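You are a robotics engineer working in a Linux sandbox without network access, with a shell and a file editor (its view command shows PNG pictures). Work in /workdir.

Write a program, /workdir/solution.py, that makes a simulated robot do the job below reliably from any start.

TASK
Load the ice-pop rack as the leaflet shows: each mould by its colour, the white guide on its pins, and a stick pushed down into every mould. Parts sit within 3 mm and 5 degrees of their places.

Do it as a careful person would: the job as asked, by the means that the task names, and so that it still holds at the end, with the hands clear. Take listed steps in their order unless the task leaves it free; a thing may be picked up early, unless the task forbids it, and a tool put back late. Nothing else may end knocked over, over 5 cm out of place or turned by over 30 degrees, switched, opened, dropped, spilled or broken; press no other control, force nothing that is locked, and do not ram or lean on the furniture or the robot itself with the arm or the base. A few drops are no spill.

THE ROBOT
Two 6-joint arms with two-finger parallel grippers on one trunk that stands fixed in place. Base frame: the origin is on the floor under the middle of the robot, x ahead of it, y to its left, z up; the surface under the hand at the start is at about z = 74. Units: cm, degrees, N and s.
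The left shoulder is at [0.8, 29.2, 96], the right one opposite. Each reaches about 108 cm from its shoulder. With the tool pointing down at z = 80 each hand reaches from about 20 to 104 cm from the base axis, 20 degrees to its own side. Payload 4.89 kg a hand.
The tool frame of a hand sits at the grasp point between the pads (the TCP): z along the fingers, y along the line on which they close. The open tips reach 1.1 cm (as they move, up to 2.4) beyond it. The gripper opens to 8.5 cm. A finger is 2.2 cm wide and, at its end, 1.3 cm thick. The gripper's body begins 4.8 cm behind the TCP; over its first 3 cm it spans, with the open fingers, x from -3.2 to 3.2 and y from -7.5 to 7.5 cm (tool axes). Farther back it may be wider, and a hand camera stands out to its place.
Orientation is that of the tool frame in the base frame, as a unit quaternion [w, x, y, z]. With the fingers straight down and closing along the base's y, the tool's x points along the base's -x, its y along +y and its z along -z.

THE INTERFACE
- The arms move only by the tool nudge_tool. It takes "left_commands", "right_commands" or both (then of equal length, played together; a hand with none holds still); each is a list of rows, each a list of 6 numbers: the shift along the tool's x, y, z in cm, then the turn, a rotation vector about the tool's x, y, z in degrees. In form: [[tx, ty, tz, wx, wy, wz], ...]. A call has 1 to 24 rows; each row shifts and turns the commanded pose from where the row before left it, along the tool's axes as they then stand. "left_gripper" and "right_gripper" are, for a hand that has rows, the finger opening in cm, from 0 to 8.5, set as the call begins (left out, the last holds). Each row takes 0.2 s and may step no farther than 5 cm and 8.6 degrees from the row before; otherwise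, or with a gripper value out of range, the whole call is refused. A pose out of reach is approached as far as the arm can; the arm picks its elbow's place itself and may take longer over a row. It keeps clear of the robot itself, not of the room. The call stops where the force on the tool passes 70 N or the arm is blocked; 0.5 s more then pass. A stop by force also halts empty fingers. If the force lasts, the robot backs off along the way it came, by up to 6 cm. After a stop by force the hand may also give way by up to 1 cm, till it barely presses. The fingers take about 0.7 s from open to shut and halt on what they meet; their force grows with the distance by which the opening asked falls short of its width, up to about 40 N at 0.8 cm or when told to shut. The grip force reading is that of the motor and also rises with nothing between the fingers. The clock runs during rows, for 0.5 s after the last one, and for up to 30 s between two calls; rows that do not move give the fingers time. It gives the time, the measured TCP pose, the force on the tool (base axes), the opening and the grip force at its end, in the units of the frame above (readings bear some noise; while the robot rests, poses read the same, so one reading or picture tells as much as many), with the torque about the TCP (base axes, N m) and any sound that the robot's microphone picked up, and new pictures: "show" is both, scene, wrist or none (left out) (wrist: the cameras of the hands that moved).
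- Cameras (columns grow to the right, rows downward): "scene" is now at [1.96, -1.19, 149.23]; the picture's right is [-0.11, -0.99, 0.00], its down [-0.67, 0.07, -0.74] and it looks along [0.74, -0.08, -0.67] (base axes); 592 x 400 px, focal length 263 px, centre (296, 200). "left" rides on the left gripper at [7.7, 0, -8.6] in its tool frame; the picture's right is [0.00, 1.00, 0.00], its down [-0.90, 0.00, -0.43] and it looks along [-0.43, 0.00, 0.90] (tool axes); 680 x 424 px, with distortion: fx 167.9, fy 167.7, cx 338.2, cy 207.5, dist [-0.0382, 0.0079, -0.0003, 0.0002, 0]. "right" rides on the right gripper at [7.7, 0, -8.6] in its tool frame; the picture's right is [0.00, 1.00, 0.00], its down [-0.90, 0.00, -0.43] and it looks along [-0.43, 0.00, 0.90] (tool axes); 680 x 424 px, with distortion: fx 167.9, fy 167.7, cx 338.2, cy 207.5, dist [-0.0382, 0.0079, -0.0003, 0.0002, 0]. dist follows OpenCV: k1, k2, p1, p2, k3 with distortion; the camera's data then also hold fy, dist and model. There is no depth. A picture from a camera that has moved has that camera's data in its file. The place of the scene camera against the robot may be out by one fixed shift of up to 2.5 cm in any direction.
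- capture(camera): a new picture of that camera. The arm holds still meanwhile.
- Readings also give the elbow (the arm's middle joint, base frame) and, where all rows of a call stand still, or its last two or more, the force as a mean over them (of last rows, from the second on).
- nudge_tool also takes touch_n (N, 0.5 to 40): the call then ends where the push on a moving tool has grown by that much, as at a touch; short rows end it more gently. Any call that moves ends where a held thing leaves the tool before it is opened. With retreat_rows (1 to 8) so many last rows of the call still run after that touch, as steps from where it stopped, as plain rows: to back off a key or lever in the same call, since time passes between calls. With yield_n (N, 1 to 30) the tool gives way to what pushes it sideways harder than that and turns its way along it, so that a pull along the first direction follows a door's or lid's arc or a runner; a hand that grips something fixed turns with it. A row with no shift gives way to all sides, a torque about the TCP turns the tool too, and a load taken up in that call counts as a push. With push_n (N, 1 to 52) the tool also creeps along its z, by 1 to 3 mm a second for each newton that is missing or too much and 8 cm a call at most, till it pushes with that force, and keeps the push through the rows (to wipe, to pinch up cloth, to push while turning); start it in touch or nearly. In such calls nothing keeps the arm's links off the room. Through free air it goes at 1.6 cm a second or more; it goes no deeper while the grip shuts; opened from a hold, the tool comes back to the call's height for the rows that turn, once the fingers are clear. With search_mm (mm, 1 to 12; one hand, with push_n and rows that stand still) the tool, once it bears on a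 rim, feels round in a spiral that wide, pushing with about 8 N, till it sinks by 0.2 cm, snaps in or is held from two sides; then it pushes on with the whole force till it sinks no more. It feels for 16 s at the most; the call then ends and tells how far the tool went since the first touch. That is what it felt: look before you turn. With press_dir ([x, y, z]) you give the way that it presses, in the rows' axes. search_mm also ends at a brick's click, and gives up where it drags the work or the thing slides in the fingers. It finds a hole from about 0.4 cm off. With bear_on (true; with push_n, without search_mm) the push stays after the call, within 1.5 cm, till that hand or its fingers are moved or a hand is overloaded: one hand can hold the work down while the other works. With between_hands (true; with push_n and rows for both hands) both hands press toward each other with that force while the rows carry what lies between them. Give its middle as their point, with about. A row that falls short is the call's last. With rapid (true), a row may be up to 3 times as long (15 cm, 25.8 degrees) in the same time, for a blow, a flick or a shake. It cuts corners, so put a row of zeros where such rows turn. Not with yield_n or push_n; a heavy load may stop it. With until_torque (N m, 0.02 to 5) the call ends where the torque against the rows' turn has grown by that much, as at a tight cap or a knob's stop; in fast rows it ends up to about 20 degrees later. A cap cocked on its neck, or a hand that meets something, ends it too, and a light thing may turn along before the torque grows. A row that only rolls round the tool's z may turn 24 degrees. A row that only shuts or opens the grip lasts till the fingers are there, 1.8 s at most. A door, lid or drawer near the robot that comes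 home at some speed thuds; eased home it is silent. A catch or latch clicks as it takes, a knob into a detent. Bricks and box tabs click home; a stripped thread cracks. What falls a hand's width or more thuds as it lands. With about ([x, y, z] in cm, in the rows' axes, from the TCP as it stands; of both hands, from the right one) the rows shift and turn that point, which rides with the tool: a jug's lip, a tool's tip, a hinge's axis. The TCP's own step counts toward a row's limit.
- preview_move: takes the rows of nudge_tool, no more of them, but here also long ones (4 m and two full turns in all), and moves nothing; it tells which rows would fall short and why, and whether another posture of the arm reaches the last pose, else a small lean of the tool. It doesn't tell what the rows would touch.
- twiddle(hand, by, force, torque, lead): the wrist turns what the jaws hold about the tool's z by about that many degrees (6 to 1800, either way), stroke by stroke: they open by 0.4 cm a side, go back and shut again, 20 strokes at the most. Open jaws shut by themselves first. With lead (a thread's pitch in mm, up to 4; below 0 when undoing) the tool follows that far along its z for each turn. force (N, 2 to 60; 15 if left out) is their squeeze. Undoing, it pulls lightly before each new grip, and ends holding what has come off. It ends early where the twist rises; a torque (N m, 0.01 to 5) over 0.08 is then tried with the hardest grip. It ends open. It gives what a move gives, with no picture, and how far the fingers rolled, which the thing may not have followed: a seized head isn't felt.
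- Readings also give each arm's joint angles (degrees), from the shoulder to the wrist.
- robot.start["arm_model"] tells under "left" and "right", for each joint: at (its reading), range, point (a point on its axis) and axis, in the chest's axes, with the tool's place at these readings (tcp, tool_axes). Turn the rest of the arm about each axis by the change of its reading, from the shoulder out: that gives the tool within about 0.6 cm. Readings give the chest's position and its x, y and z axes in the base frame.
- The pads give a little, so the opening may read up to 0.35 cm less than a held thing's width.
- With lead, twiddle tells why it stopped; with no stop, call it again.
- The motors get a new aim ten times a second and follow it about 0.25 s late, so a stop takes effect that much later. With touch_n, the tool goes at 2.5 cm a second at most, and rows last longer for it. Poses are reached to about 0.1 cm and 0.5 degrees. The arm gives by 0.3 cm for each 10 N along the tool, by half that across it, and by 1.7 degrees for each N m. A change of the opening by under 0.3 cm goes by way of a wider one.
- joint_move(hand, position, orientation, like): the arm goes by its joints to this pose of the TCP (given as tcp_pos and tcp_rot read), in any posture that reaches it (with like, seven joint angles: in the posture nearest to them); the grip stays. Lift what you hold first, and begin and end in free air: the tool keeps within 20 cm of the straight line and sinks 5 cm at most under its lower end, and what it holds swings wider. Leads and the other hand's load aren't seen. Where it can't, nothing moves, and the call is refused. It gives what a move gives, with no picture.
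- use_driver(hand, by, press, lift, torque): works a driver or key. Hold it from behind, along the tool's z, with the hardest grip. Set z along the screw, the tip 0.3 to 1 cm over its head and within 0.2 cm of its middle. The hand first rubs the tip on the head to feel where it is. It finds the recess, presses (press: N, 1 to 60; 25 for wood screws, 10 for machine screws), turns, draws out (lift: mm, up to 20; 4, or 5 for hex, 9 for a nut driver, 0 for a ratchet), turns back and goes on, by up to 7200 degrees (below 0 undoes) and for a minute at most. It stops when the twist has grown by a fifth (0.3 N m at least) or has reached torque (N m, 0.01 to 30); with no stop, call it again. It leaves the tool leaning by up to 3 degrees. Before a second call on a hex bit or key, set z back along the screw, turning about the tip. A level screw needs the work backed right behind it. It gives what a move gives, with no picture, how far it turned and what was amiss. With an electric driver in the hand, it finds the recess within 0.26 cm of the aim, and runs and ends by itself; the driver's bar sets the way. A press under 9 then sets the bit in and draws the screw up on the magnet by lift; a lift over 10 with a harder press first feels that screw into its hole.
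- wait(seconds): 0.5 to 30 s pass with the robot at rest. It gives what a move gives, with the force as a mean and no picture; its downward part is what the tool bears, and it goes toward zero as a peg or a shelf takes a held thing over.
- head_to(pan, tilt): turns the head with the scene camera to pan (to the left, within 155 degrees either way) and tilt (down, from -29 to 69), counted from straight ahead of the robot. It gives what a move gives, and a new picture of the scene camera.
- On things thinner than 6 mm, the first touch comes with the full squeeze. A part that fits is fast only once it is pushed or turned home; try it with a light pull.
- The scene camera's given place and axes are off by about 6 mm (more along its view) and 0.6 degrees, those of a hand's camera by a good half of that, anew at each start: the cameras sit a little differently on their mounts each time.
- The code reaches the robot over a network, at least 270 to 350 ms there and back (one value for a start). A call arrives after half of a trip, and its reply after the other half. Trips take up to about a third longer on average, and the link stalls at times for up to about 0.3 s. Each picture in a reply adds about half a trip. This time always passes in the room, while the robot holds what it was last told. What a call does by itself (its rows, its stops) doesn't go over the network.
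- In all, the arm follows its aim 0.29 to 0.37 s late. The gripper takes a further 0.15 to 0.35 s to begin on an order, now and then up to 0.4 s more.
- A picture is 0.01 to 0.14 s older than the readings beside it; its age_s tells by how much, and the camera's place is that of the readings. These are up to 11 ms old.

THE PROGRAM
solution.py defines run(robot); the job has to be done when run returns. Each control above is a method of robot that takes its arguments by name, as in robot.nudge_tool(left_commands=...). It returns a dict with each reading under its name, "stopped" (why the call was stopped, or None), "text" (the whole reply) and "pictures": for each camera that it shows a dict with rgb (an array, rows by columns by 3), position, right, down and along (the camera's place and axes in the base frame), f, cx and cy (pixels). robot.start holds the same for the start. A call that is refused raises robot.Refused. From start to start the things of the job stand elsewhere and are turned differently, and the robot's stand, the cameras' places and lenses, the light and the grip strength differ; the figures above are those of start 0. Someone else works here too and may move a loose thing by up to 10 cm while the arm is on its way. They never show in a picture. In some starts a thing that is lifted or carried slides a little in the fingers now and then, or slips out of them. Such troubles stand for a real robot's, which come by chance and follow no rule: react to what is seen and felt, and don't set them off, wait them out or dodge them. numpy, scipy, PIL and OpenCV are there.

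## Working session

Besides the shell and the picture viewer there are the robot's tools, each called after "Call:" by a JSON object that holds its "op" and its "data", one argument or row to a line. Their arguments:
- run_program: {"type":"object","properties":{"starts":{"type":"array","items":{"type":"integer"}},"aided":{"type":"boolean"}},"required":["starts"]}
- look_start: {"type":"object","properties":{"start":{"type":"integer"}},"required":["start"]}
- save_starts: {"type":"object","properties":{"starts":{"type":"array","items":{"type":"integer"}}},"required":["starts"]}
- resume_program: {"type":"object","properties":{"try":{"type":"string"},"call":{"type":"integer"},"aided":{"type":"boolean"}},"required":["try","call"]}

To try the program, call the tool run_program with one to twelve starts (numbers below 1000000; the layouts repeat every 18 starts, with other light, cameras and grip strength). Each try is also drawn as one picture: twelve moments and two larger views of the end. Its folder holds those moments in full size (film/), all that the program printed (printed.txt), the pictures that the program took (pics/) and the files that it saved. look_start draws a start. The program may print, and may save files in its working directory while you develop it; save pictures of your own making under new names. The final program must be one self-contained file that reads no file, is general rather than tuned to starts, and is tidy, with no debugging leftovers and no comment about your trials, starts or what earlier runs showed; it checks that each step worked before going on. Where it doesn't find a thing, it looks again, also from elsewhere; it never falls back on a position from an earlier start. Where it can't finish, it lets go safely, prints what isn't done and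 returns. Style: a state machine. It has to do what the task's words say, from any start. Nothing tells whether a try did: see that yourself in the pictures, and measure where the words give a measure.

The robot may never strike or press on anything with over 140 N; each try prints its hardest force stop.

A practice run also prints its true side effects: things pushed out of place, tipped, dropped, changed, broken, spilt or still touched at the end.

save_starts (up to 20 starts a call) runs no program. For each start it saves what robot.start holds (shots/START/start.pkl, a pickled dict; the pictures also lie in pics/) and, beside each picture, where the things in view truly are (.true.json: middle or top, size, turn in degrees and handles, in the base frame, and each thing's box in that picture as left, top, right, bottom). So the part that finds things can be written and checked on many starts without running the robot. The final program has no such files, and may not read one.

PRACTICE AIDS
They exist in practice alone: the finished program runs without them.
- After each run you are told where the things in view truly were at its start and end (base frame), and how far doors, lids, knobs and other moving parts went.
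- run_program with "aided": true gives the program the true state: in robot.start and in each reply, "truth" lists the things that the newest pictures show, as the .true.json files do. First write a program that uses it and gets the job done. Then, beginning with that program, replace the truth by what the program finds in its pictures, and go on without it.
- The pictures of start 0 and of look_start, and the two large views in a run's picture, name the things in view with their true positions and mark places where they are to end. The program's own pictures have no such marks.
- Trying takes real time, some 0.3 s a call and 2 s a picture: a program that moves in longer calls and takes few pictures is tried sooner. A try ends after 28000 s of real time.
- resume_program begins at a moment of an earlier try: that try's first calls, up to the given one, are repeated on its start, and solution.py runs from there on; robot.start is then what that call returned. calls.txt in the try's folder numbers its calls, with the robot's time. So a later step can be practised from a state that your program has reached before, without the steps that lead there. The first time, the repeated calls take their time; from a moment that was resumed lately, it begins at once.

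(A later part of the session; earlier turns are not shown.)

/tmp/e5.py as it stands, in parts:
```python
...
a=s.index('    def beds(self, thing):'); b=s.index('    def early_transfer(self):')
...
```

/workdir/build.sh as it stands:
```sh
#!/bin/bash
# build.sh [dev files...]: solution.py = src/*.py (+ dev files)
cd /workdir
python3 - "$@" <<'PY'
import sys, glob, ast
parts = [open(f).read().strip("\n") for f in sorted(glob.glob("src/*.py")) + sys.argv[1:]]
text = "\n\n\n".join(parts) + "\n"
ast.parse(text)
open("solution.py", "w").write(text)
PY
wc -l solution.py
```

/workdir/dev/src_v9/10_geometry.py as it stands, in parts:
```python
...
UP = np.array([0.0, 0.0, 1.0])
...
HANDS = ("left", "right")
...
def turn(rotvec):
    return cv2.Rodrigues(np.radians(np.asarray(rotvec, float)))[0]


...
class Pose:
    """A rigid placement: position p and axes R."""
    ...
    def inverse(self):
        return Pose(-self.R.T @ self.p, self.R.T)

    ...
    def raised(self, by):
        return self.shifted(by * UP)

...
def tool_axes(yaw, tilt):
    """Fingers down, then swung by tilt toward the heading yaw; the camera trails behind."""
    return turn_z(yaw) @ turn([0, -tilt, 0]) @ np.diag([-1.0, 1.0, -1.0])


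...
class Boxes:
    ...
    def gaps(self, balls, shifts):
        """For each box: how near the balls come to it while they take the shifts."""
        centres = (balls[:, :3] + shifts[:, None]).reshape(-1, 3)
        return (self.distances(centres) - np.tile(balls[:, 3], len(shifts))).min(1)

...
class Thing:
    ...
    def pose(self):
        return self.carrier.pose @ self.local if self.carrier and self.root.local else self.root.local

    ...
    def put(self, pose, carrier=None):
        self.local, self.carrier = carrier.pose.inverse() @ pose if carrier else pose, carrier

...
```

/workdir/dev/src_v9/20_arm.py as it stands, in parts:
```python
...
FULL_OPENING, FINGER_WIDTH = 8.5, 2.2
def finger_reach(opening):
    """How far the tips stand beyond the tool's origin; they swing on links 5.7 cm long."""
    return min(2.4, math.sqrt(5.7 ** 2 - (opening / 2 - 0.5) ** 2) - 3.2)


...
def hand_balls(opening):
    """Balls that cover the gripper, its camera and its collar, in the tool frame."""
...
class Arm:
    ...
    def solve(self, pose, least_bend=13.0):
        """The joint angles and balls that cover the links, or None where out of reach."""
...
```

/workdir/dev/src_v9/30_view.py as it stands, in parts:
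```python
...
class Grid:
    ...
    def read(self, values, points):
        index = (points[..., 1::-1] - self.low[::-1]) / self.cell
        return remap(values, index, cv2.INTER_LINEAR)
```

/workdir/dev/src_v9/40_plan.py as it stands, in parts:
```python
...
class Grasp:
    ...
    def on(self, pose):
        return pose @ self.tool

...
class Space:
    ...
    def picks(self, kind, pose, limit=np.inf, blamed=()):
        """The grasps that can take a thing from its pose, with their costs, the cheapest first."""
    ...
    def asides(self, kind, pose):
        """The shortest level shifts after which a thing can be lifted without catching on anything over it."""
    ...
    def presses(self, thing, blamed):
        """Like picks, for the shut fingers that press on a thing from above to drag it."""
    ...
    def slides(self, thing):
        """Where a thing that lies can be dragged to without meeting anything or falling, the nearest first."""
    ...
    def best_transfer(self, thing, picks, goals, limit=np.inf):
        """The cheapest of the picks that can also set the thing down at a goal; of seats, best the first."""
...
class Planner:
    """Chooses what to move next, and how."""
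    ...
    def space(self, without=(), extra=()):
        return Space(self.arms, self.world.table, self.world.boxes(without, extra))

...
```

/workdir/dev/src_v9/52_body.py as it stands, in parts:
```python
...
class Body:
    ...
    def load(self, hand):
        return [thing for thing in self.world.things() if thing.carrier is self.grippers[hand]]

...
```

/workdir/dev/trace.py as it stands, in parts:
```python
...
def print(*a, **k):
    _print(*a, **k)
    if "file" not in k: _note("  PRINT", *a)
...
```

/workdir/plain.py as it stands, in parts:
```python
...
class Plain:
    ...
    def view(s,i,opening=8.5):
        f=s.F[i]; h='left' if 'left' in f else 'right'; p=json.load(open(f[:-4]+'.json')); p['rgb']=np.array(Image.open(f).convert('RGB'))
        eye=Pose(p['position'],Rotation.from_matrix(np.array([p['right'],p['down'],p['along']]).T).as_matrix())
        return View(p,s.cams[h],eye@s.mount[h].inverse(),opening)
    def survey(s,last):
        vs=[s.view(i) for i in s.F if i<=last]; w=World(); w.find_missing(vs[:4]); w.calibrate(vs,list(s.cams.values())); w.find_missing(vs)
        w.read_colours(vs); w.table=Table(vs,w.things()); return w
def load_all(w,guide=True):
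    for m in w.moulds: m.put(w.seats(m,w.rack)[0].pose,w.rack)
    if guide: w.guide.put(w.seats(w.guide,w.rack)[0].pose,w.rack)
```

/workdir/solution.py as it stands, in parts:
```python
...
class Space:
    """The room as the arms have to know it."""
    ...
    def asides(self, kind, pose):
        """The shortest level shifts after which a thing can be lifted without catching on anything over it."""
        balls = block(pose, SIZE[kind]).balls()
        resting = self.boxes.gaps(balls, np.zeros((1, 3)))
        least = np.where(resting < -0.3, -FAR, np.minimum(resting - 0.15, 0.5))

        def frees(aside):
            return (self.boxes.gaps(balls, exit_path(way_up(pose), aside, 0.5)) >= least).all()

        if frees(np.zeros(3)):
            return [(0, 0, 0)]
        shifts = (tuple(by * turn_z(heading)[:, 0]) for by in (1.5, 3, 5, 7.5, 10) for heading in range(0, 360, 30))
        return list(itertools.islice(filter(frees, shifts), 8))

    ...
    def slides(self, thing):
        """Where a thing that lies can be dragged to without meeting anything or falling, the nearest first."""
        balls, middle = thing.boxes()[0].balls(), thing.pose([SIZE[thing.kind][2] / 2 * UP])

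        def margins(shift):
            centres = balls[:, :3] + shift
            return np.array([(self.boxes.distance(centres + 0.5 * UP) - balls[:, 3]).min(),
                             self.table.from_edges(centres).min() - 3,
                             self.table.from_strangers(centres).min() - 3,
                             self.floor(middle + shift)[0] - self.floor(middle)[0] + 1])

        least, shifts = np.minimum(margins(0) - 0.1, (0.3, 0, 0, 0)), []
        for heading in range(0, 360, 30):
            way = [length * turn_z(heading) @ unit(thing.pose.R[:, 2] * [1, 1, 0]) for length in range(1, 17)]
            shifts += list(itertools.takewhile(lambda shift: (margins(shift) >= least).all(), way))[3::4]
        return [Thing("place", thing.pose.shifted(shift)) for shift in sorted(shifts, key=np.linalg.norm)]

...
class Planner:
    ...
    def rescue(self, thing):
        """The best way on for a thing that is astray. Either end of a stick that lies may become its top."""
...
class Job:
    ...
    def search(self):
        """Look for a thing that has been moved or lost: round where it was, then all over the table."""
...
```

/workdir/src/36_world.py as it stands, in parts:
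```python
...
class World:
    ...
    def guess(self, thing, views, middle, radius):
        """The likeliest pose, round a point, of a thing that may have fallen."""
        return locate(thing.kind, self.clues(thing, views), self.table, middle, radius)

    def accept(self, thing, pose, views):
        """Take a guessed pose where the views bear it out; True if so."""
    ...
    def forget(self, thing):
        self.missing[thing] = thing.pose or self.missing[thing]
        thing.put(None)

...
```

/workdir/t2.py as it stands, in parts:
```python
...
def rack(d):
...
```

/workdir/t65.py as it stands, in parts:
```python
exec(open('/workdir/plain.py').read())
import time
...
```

```bash
cd /workdir; export OMP_NUM_THREADS=1; cat > t66.py <<'E'
exec(open('/workdir/plain.py').read())
P=Plain('030_start154'); w=P.survey(22); load_all(w)
print(w.rack.pose.p,w.rack.pose.yaw,w.holder.pose.p,w.holder.pose.yaw,w.tray.pose.p, w.table.wall)
seats=w.seats(w.sticks[0],w.rack)
free=max([q for q in seats if q.pose.p[0]<w.rack.pose.p[0]],key=lambda q:q.pose.p[1])
for s,seat in zip(w.sticks[:7],[q for q in seats if q is not free]): s.put(seat.pose,w.rack)
t=w.sticks[7]; w.forget(t)
for ids in ((386,388,389,390),(391,392,393,394),(391,392,393,394,395,397,398),(431,432,433,434,435,436,437)):
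    t.put(None); vs=[P.view(i) for i in ids]
    p=w.guess(t,vs,np.array([90,-38,75.]),(8,8)); print(ids,np.round(p.p,1),np.round(p(11.4*UP),1),w.accept(t,p,vs),np.round(w.rack.pose.inverse()(p.p),1),np.round(w.rack.pose.inverse()(p(11.4*UP)),1),np.round(p.R[:,1],2))
pickle.dump((w,t,P.arms,p),open('/tmp/c154.pkl','wb'))
E
time python3 t66.py; sed -n 95,207p src/10_geometry.py; cat src/20_arm.py
```

```text
[ 81.5  -27.67  74.  ] 89.42069047136393 [ 89.11 -53.2   74.  ] 68.82998356857355 [85.14  0.51 74.  ] -71.2
(386, 388, 389, 390) [ 93.6 -41.6  74.1] [ 82.3 -42.5  74.1] True [-13.8 -12.3   0.1] [-14.8  -0.9   0.1] [0. 0. 1.]
(391, 392, 393, 394) [ 82.3 -42.4  74.2] [ 93.6 -41.6  74.2] False [-14.7  -0.9   0.2] [-13.8 -12.3   0.2] [-0.  0.  1.]
(391, 392, 393, 394, 395, 397, 398) [ 82.2 -42.4  74.2] [ 93.6 -41.7  74.2] True [-14.7  -0.9   0.2] [-13.9 -12.2   0.2] [-0. -0.  1.]
(431, 432, 433, 434, 435, 436, 437) [ 93.7 -41.7  74.1] [ 82.3 -42.3  74.1] True [-13.9 -12.4   0.1] [-14.6  -1.    0.1] [0. 0. 1.]
    @property
    def yaw(self):
        return math.degrees(math.atan2(-self.R[0, 1], self.R[1, 1]))

    @property
    def lean(self):
        return math.degrees(math.acos(min(1.0, max(-1.0, self.R[2, 2]))))


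def upright(x, y, z, yaw):
    return Pose((x, y, z), turn_z(yaw))


def both_ways(pose):
    return [pose, pose @ upright(0, 0, 0, 180)]


def tool_axes(yaw, tilt):
    """Fingers down, then swung by tilt toward the heading yaw; the camera trails behind."""
    return turn_z(yaw) @ turn([0, -tilt, 0]) @ np.diag([-1.0, 1.0, -1.0])


@dataclass
class Box:
    pose: Pose
    half: np.ndarray

    def lattice(self, count):
        return self.pose(np.array(list(itertools.product(np.linspace(-1, 1, count), repeat=3))) * self.half)

    def balls(self, smallest=0.5):
        """Rows of x, y, z and radius: balls that fill the box."""
        radius = self.half.min()
        spans = [np.linspace(radius - h, h - radius, 1 + math.ceil(1.6 * (h - radius) / max(radius, smallest)))
                 for h in self.half]
        centres = self.pose(list(itertools.product(*spans)))
        return np.c_[centres, np.full(len(centres), radius)]


def block(pose, size, at=(0, 0, 0)):
    """A box of that size whose foot stands at a point of the pose's frame."""
    half = np.array(size) / 2
    return Box(pose @ Pose(at + half * UP), half)


class Boxes:
    """Many boxes, for tests against many points at once."""

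    def __init__(self, boxes):
        self.axes = np.array([b.pose.R for b in boxes]).reshape(-1, 3, 3)
        self.centres = np.array([b.pose.p for b in boxes]).reshape(-1, 1, 3)
        self.halves = np.array([b.half for b in boxes]).reshape(-1, 1, 3)

    def distances(self, points):
        """From each box to each point; below nought inside."""
        over = np.abs((points - self.centres) @ self.axes) - self.halves
        return np.sqrt((np.maximum(over, 0) ** 2).sum(2)) + np.minimum(over.max(2), 0)

    def distance(self, points):
        return self.distances(points).min(0, initial=np.inf)

    def gaps(self, balls, shifts):
        """For each box: how near the balls come to it while they take the shifts."""
        centres = (balls[:, :3] + shifts[:, None]).reshape(-1, 3)
        return (self.distances(centres) - np.tile(balls[:, 3], len(shifts))).min(1)

    def ranges(self, eye, rays):
        """How far the rays go from the eye till they meet a box."""
        start, way = (eye - self.centres) @ self.axes, rays @ self.axes
        way = np.where(np.abs(way) < 1e-9, 1e-9, way)
        middle, half = -start / way, self.halves / np.abs(way)
        enter, leave = (middle - half).max(2), (middle + half).min(2)
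        return np.where((enter < leave) & (leave > 0), enter, FAR).min(0, initial=FAR)

    def hide(self, eye, points):
        """Which points are hidden from the eye by one of the boxes."""
        return self.ranges(eye, unit(points - eye)) < np.linalg.norm(points - eye, axis=1) - 0.35


@dataclass(eq=False)
class Thing:
    """A part: local is its pose in its carrier, or in the room; None while that isn't known."""
    kind: str
    local: Pose = None
    carrier: object = None
    flavour: str = ""

    @property
    def name(self):
        return f"{self.flavour} {self.kind}".strip()

    @property
    def pose(self):
        return self.carrier.pose @ self.local if self.carrier and self.root.local else self.root.local

    @property
    def root(self):
        return self.carrier.root if self.carrier else self

    def put(self, pose, carrier=None):
        self.local, self.carrier = carrier.pose.inverse() @ pose if carrier else pose, carrier

    def boxes(self, pose=None):
        pose = pose or self.pose
        boxes = [block(pose, SIZE[self.kind])]
        if self.kind == "guide":
            boxes.append(block(pose, HANDLE, (0, 0, SIZE["guide"][2])))
        if self.kind == "rack":
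            for x in (-PIN_X, PIN_X):
                boxes.append(block(pose, (1.4, 1.4, GUIDE_SEAT), (x, 0, 0)))
                boxes.append(block(pose, (0.7, 0.7, PIN_TOP), (x, 0, 0)))
        return boxes


# ------------------------------------------------------------------------ hands and arms

CAMERA_AT = np.array([7.7, 0.0, -8.6])
FULL_OPENING, FINGER_WIDTH = 8.5, 2.2


def finger_reach(opening):
    """How far the tips stand beyond the tool's origin; they swing on links 5.7 cm long."""
    return min(2.4, math.sqrt(5.7 ** 2 - (opening / 2 - 0.5) ** 2) - 3.2)


def hand_boxes(opening, palm=4.8):
    """The gripper's fingers, links and body in the tool frame."""
    inner, tip = opening / 2, finger_reach(opening)
    knuckle_y, knuckle_z = min(2.95 + 1.22 * inner, 7.0), -0.1 - 0.49 * inner

    def bar(a, b, width, thickness):
        a, b = np.r_[0, a], np.r_[0, b]
        along = unit(b - a)
        axes = np.array([[1, 0, 0], np.cross(along, [1, 0, 0]), along]).T
        return Box(Pose((a + b) / 2, axes), np.array([width, thickness, np.linalg.norm(b - a)]) / 2)

    boxes = [bar((0, -palm), (0, -14), 6.4, 7.5)]
    for s in (-1, 1):
        boxes += [
            bar((s * (inner + 0.67), tip), (s * (inner + 0.67), tip - 4.0), 2.2, 1.34),
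            bar((s * (inner + 0.4), tip - 4.5), (s * knuckle_y, knuckle_z - 2.0), 2.2, 1.5),
            bar((s * knuckle_y, knuckle_z), (s * knuckle_y, knuckle_z - 3.3), 1.8, 1.7),
            bar((s * (inner + 0.75), tip - 3.9), (s * 1.3, -7.7), 3.9, 1.3),
            bar((s * (4.6 + 0.5 * inner), tip - 4.4), (s * (5.7 + 0.2 * inner), -8.5), 2.8, 1.8),
        ]
    return boxes


@functools.cache
def hand_balls(opening):
    """Balls that cover the gripper, its camera and its collar, in the tool frame."""
    tip = finger_reach(opening)
    corners = [(x, s * (opening / 2 + y), tip, 0) for x in (-1.1, 1.1) for y in (0, 1.3) for s in (-1, 1)]
    camera = [(8.1, 0, -9.6, 2.8), (5.5, 0, -12.0, 2.5)]
    collar = [(*turn_z(angle)[:2, 0] * 4.3, z, 1.2) for angle in range(0, 360, 20) for z in (-9.2, -11.2, -13.2)]
    return np.vstack([b.balls() for b in hand_boxes(opening)] + [corners, camera, collar])


class Arm:
    """Closed-form kinematics of one arm, with the elbow up and the wrist outward."""

    def __init__(self, hand, start):
        model = start["arm_model"][hand]
        point, axis = np.array(model["point"]), unit(np.array(model["axis"], float))
        wrist = point[5] + axis[5] * ((point[6] - point[5]) @ axis[5])
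        self.mirror = np.array([1.0, -1.0 if hand == "left" else 1.0, 1.0])
        self.base = point[0] + np.array(start["chest position"])
        self.upper = np.linalg.norm(np.cross(point[3] - point[1], axis[1]))
        self.fore = np.linalg.norm(np.cross(point[4] - point[3], axis[1]))
        self.offset = abs((wrist - point[0]) @ axis[1])
        self.knuckle = abs((wrist - point[4]) @ axis[5])
        self.tool = abs((np.array(model["tcp"]) - wrist) @ axis[6])
        self.ranges = np.array(model["range"])[[0, 1, 3, 4, 5, 6]]

    def solve(self, pose, least_bend=13.0):
        """The joint angles and balls that cover the links, or None where out of reach."""
        x, z = pose.R[:, 0] * self.mirror, pose.R[:, 2] * self.mirror
        wrist = (pose.p - self.base) * self.mirror - self.tool * z
        radius = math.hypot(wrist[0], wrist[1])
        if radius < self.offset + 5:
            return None
        swing = math.atan2(wrist[1], wrist[0]) - math.asin(self.offset / radius)
        c, s = math.cos(swing), math.sin(swing)
        out, side = np.array([c, s, 0]), np.array([-s, c, 0])
        forward, rise = -z[2], z @ out
        link = (forward * out + rise * UP) / max(math.hypot(forward, rise), 1e-6)
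        end = wrist - self.knuckle * link - self.offset * side
        r, h = end @ out, end[2]
        cosine = (r * r + h * h - self.upper ** 2 - self.fore ** 2) / (2 * self.upper * self.fore)
        if not -1 < cosine < math.cos(math.radians(least_bend)):
            return None
        bend = math.acos(cosine)
        lift = math.atan2(r, h) - math.atan2(self.fore * math.sin(bend), self.upper + self.fore * cosine)
        pitch = lift + bend + math.atan2(rise, forward)
        roll = math.atan2(-np.linalg.det([link, x, z]), -link @ x)
        angles = np.degrees([swing, lift, bend, pitch, math.acos(np.clip(z @ side, -1, 1)), roll])
        if (angles < self.ranges[:, 0] + 3).any() or (angles > self.ranges[:, 1] - 3).any():
            return None
        elbow = self.upper * (math.sin(lift) * out + math.cos(lift) * UP)
        joint = end + self.offset * side
        centres = np.array([wrist + 8 * z, wrist + 4 * z, wrist, wrist - 2 * z, wrist - 5 * link,
                            joint, joint - 2 * link, end + 9 * side, end - 1.3 * side, end + 4.5 * side, end]
                           + [end + (elbow - end) * k / 8 for k in range(1, 9)])
        radii = np.r_[np.full(9, 4.4), 5.3, 5.3, np.linspace(4.4, 6.3, 8)]
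        return angles, np.c_[centres * self.mirror + self.base, radii]

real	2m11.043s
user	2m1.275s
sys	0m10.107s
```

```bash
cd /workdir; export OMP_NUM_THREADS=1; cat > t67.py <<'E'
exec(open('/workdir/plain.py').read())
import time
w,t,arms,p=pickle.load(open('/tmp/c154.pkl','rb'))
pl=Planner(w,arms); sp=pl.space([t]); t.put(t.pose or p)
t0=time.time()
pr=sp.presses(t,[]); print('presses',len(pr),time.time()-t0)
for c,g in pr[:8]: print('  %.1f'%c,g.hand,round(g.grip,1),np.round(g.on(t.pose).p,1),np.round(g.on(t.pose).R[:,2],2))
sl=sp.slides(t); print('slides',[(np.round(s.pose.p-t.pose.p,1)[:2]) for s in sl],time.time()-t0)
for end in (t.pose, t.pose @ Pose(11.4*UP, turn([180,0,0]))):
    pk=sp.picks('stick',end,99); print('picks',len(pk),[(round(c,1),g.grip,g.aside) for c,g in pk[:4]],time.time()-t0)
    print(sp.asides('stick',end))
for s in sl:
    f=sp.best_transfer(t,pr,[s]); 
    if f:
        r=[]
        for end in (s.pose, s.pose @ Pose(11.4*UP, turn([180,0,0]))):
            pk=sp.picks('stick',end,40); r.append((len(pk),round(pk[0][0],1) if pk else None))
        print(np.round(s.pose.p-t.pose.p,1)[:2],'%.1f'%f.cost,r)
print(time.time()-t0)
E
timeout 200 python3 t67.py
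```

```text
presses 0 1.284045934677124
slides [array([-4. , -0.2]), array([-3.3, -2.2]), array([ 3.6, -1.8]), array([4. , 0.2]), array([-8. , -0.4]), array([8. , 0.4]), array([12. ,  0.7]), array([16. ,  0.9])] 1.3378446102142334
picks 0 [] 2.204535961151123
[(np.float64(-1.299038105676658), np.float64(-0.7500000000000002), np.float64(0.0)), (np.float64(-0.7500000000000007), np.float64(-1.2990381056766576), np.float64(0.0)), (np.float64(-2.755455298081545e-16), np.float64(-1.5), np.float64(0.0)), (np.float64(0.7500000000000002), np.float64(-1.299038105676658), np.float64(0.0)), (np.float64(1.2990381056766576), np.float64(-0.7500000000000007), np.float64(0.0)), (np.float64(3.0), np.float64(0.0), np.float64(0.0)), (np.float64(-2.598076211353316), np.float64(-1.5000000000000004), np.float64(0.0)), (np.float64(2.598076211353315), np.float64(-1.5000000000000013), np.float64(0.0))]
picks 0 [] 2.8868491649627686
[(np.float64(-1.299038105676658), np.float64(-0.7500000000000002), np.float64(0.0)), (np.float64(-0.7500000000000007), np.float64(-1.2990381056766576), np.float64(0.0)), (np.float64(-2.755455298081545e-16), np.float64(-1.5), np.float64(0.0)), (np.float64(0.7500000000000002), np.float64(-1.299038105676658), np.float64(0.0)), (np.float64(1.2990381056766576), np.float64(-0.7500000000000007), np.float64(0.0)), (np.float64(3.0), np.float64(0.0), np.float64(0.0)), (np.float64(-2.598076211353316), np.float64(-1.5000000000000004), np.float64(0.0)), (np.float64(2.598076211353315), np.float64(-1.5000000000000013), np.float64(0.0))]
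3.0907773971557617
```

```bash
cd /workdir; export OMP_NUM_THREADS=1; cat > t68.py <<'E'
exec(open('/workdir/plain.py').read())
import time
w,t,arms,p=pickle.load(open('/tmp/c154.pkl','rb'))
pl=Planner(w,arms); sp=pl.space([t]); t.put(t.pose or p)
pose=t.pose; far=max((0.8,10.6),key=lambda g:pose(g*UP)[0]); res=[]
for hand,yaw,tilt in itertools.product(HANDS,range(0,360,10),(-60,-45,-30,-15,-5,5,15,30,45,60,70)):
    axes, corner = tool_axes(yaw, tilt), (np.sign(tilt) * FINGER_WIDTH / 2, 0, finger_reach(0))
    tool = Pose(pose(far * UP) + 0.4 * UP - axes @ corner, axes)
    sol=arms[hand].solve(tool)
    if sol is None: continue
    b=hand_balls(0); k=sp.gaps(np.c_[tool(b[:,:3]),b[:,3]]); a=sp.gaps(sol[1])
    over=[h for h in (4,8,12,16,20) if arms[hand].solve(tool.raised(h))]
    res.append((min(k[0],a[0]-0.3,min(k[1],a[1])-0.4),hand,yaw,tilt,np.round(k[:2],1),np.round(a[:2],1),np.round(sol[0]),over))
print(len(res))
for r in sorted(res,key=lambda r:-r[0])[:25]: print('%.1f'%r[0],*r[1:])
E
timeout 200 python3 t68.py
```

```text
259
0.5 right 100 30 [ 0.5 14.8] [8.2 1.5] [ -16.   73.   28.   87.   63. -120.] [4, 8, 12]
0.5 right 110 15 [ 0.5 17.4] [6.5 7.3] [ -12.   70.   33.   95.   77. -123.] [4, 8, 12, 16]
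0.5 right 120 15 [ 0.5 18.1] [6.8 7.6] [ -12.   72.   28.   90.   79. -133.] [4, 8]
0.5 right 130 5 [ 0.5 20.5] [ 5.5 11.2] [  -9.   67.   39.  102.   87. -139.] [4, 8, 12, 16, 20]
0.5 right 130 15 [ 0.5 19.1] [7.  8.1] [ -11.   75.   22.   85.   81. -142.] [4]
0.5 right 140 5 [ 0.5 21.5] [ 5.6 11.4] [  -9.   67.   39.  102.   87. -149.] [4, 8, 12, 16, 20]
0.5 right 140 15 [ 0.5 20.3] [7.2 8.7] [ -11.   78.   15.   80.   83. -151.] []
0.5 right 150 5 [ 0.5 22.7] [ 5.6 11.5] [  -9.   67.   38.  101.   88. -159.] [4, 8, 12, 16]
0.5 right 160 5 [ 0.5 23.3] [ 5.6 11.7] [  -9.   67.   38.  100.   89. -169.] [4, 8, 12, 16]
0.5 right 180 5 [ 0.5 23. ] [ 5.6 12. ] [ -9.  68.  37. 100.  91. 171.] [4, 8, 12, 16]
0.5 right 190 5 [ 0.5 23. ] [ 5.6 12.2] [ -8.  68.  38. 100.  92. 162.] [4, 8, 12, 16]
0.5 right 280 -30 [ 0.5 17.8] [8.2 1.5] [-16.  73.  28.  87.  63.  60.] [4, 8, 12]
0.5 right 290 -15 [ 0.5 21.3] [6.5 7.3] [-12.  70.  33.  95.  77.  57.] [4, 8, 12, 16]
0.5 right 300 -15 [ 0.5 21.6] [6.8 7.6] [-12.  72.  28.  90.  79.  47.] [4, 8]
0.5 right 310 -15 [ 0.5 21.8] [7.  8.1] [-11.  75.  22.  85.  81.  38.] [4]
0.5 right 320 -15 [ 0.5 22.2] [7.2 8.7] [-11.  78.  15.  80.  83.  29.] []
0.5 right 120 5 [ 0.5 19.7] [ 5.5 11.1] [  -9.   66.   40.  104.   86. -129.] [4, 8, 12, 16, 20]
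0.4 right 90 30 [ 0.4 14.6] [7.6 1.5] [ -17.   68.   39.   98.   61. -109.] [4, 8, 12, 16, 20]
0.4 right 270 -30 [ 0.4 17.7] [7.6 1.5] [-17.  68.  39.  98.  61.  71.] [4, 8, 12, 16, 20]
0.4 right 10 -5 [ 0.4 23. ] [ 5.6 12.2] [ -8.  68.  38. 100.  92. -18.] [4, 8, 12, 16]
0.3 right 100 -5 [ 0.3 18.7] [ 5.3 13.1] [  -8.   65.   44.  111.   95. -108.] [4, 8, 12, 16, 20]
0.3 right 280 5 [ 0.3 24. ] [ 5.3 13.1] [ -8.  65.  44. 111.  95.  72.] [4, 8, 12, 16, 20]
0.2 right 120 -5 [ 0.2 19.6] [ 5.2 13. ] [  -8.   65.   45.  113.   94. -128.] [4, 8, 12, 16, 20]
0.2 right 140 -5 [ 0.2 21.5] [ 5.1 12.7] [  -8.   64.   46.  115.   93. -148.] [4, 8, 12, 16, 20]
0.2 right 160 -5 [ 0.2 23.1] [ 5.1 12.4] [  -9.   64.   47.  116.   91. -169.] [4, 8, 12, 16, 20]
```

```bash
cd /workdir; export OMP_NUM_THREADS=1; cat > t69.py <<'E'
exec(open('/workdir/plain.py').read())
import time
src=open('solution.py').read()
w,t,arms,p=pickle.load(open('/tmp/c154.pkl','rb'))
import inspect,textwrap,re
def patch(name,*pairs):
    m=re.search(r'    def %s\(.*?\n\n    def '%name,src,re.S).group(0)[:-9]
    for a,b in pairs:
        assert a in m,a; m=m.replace(a,b)
    d={}; exec(textwrap.dedent(m),Space.gaps.__globals__,d); setattr(Space,name,d[name])
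patch('presses',('range(0, 360, 20)','range(0, 360, 10)'))
patch('slides',('range(0, 360, 30)','(*range(0, 360, 30), -10, 10, 170, 190)'),('range(1, 17)','range(1, 25)'))
pl=Planner(w,arms); sp=pl.space([t]); t.put(t.pose or p)
t0=time.time()
pr=sp.presses(t,[]); print('presses',len(pr),time.time()-t0)
for c,g in pr[:12]: print('  %.1f'%c,g.hand,round(g.grip,1),np.round(g.on(t.pose).p,1),np.round(g.on(t.pose).R[:,2],2))
sl=sp.slides(t); print('slides',[(np.round(s.pose.p-t.pose.p,1)[:2]) for s in sl],time.time()-t0)
for s in sl:
    f=sp.best_transfer(t,pr,[s]); 
    if f:
        r=[]
        for end in (s.pose, s.pose @ Pose(11.4*UP, turn([180,0,0]))):
            pk=sp.picks('stick',end,40); r.append((len(pk),round(pk[0][0],1) if pk else None))
        print(np.round(s.pose.p-t.pose.p,1)[:2],'%.1f'%f.cost,r)
t0=time.time(); tr=pl.rescue(t); print(tr and (tr.cost,tr.goal.pose.p-t.pose.p),time.time()-t0)
E
timeout 200 python3 t69.py
```

```text
presses 2 3.0116024017333984
  5.8 right 1.2 [ 92.5 -42.   77.2] [ 0.    0.5  -0.87]
  5.8 right 1.2 [ 92.5 -42.   77.2] [ 0.    0.5  -0.87]
slides [array([-4. , -0.2]), array([-3.3, -2.2]), array([ 3.6, -1.8]), array([4. , 0.2]), array([-3.9, -0.9]), array([ 4. , -0.5]), array([-8. , -0.4]), array([8. , 0.4]), array([-7.8, -1.8]), array([ 7.9, -1. ]), array([11.9, -1.4]), array([12. ,  0.7]), array([16. ,  0.9]), array([15.9, -1.9]), array([20. ,  1.1]), array([19.9, -2.4]), array([23.8, -2.9]), array([24. ,  1.3])] 3.116121768951416
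None 18.566495895385742
```

```bash
cd /workdir; ./build.sh; python3 -c "import solution"; awk 'length>120' solution.py; diff solution.py dev/solution_030.py; cp solution.py dev/solution_031.py
```

```text
2249 solution.py
918,923d917
< WELL = 0.75               # the share of a thing's edges from which a fit is beyond doubt
< 
< 
< def look_alikes(thing, pose):
<     """The pose and, of the rack, those in which one edge of its labels takes the place of the other."""
<     return [pose @ Pose((0, y, 0)) for y in ((0, -1.4, 1.4) if thing.kind == "rack" else (0,))]
982c976
<         poses = [other.raised(-foot) for pose in poses for other in look_alikes(thing, pose)]
---
>         poses = [pose.raised(-foot) for pose in poses]
1116c1110
<         fit, *others = (self.fit_of(thing, pose, 0.5, models=CLOSE_EDGES) for pose in look_alikes(thing, thing.pose))
---
>         fit = self.fit_of(thing, thing.pose, 0.5, models=CLOSE_EDGES)
1120,1122d1113
<         for other in others if fit.support < WELL else ():
<             adjust([other], [view], 0.6)
<             fit = other if other.support > max(WELL, fit.support + 0.2) and other.sought > 0.8 * fit.sought else fit
```

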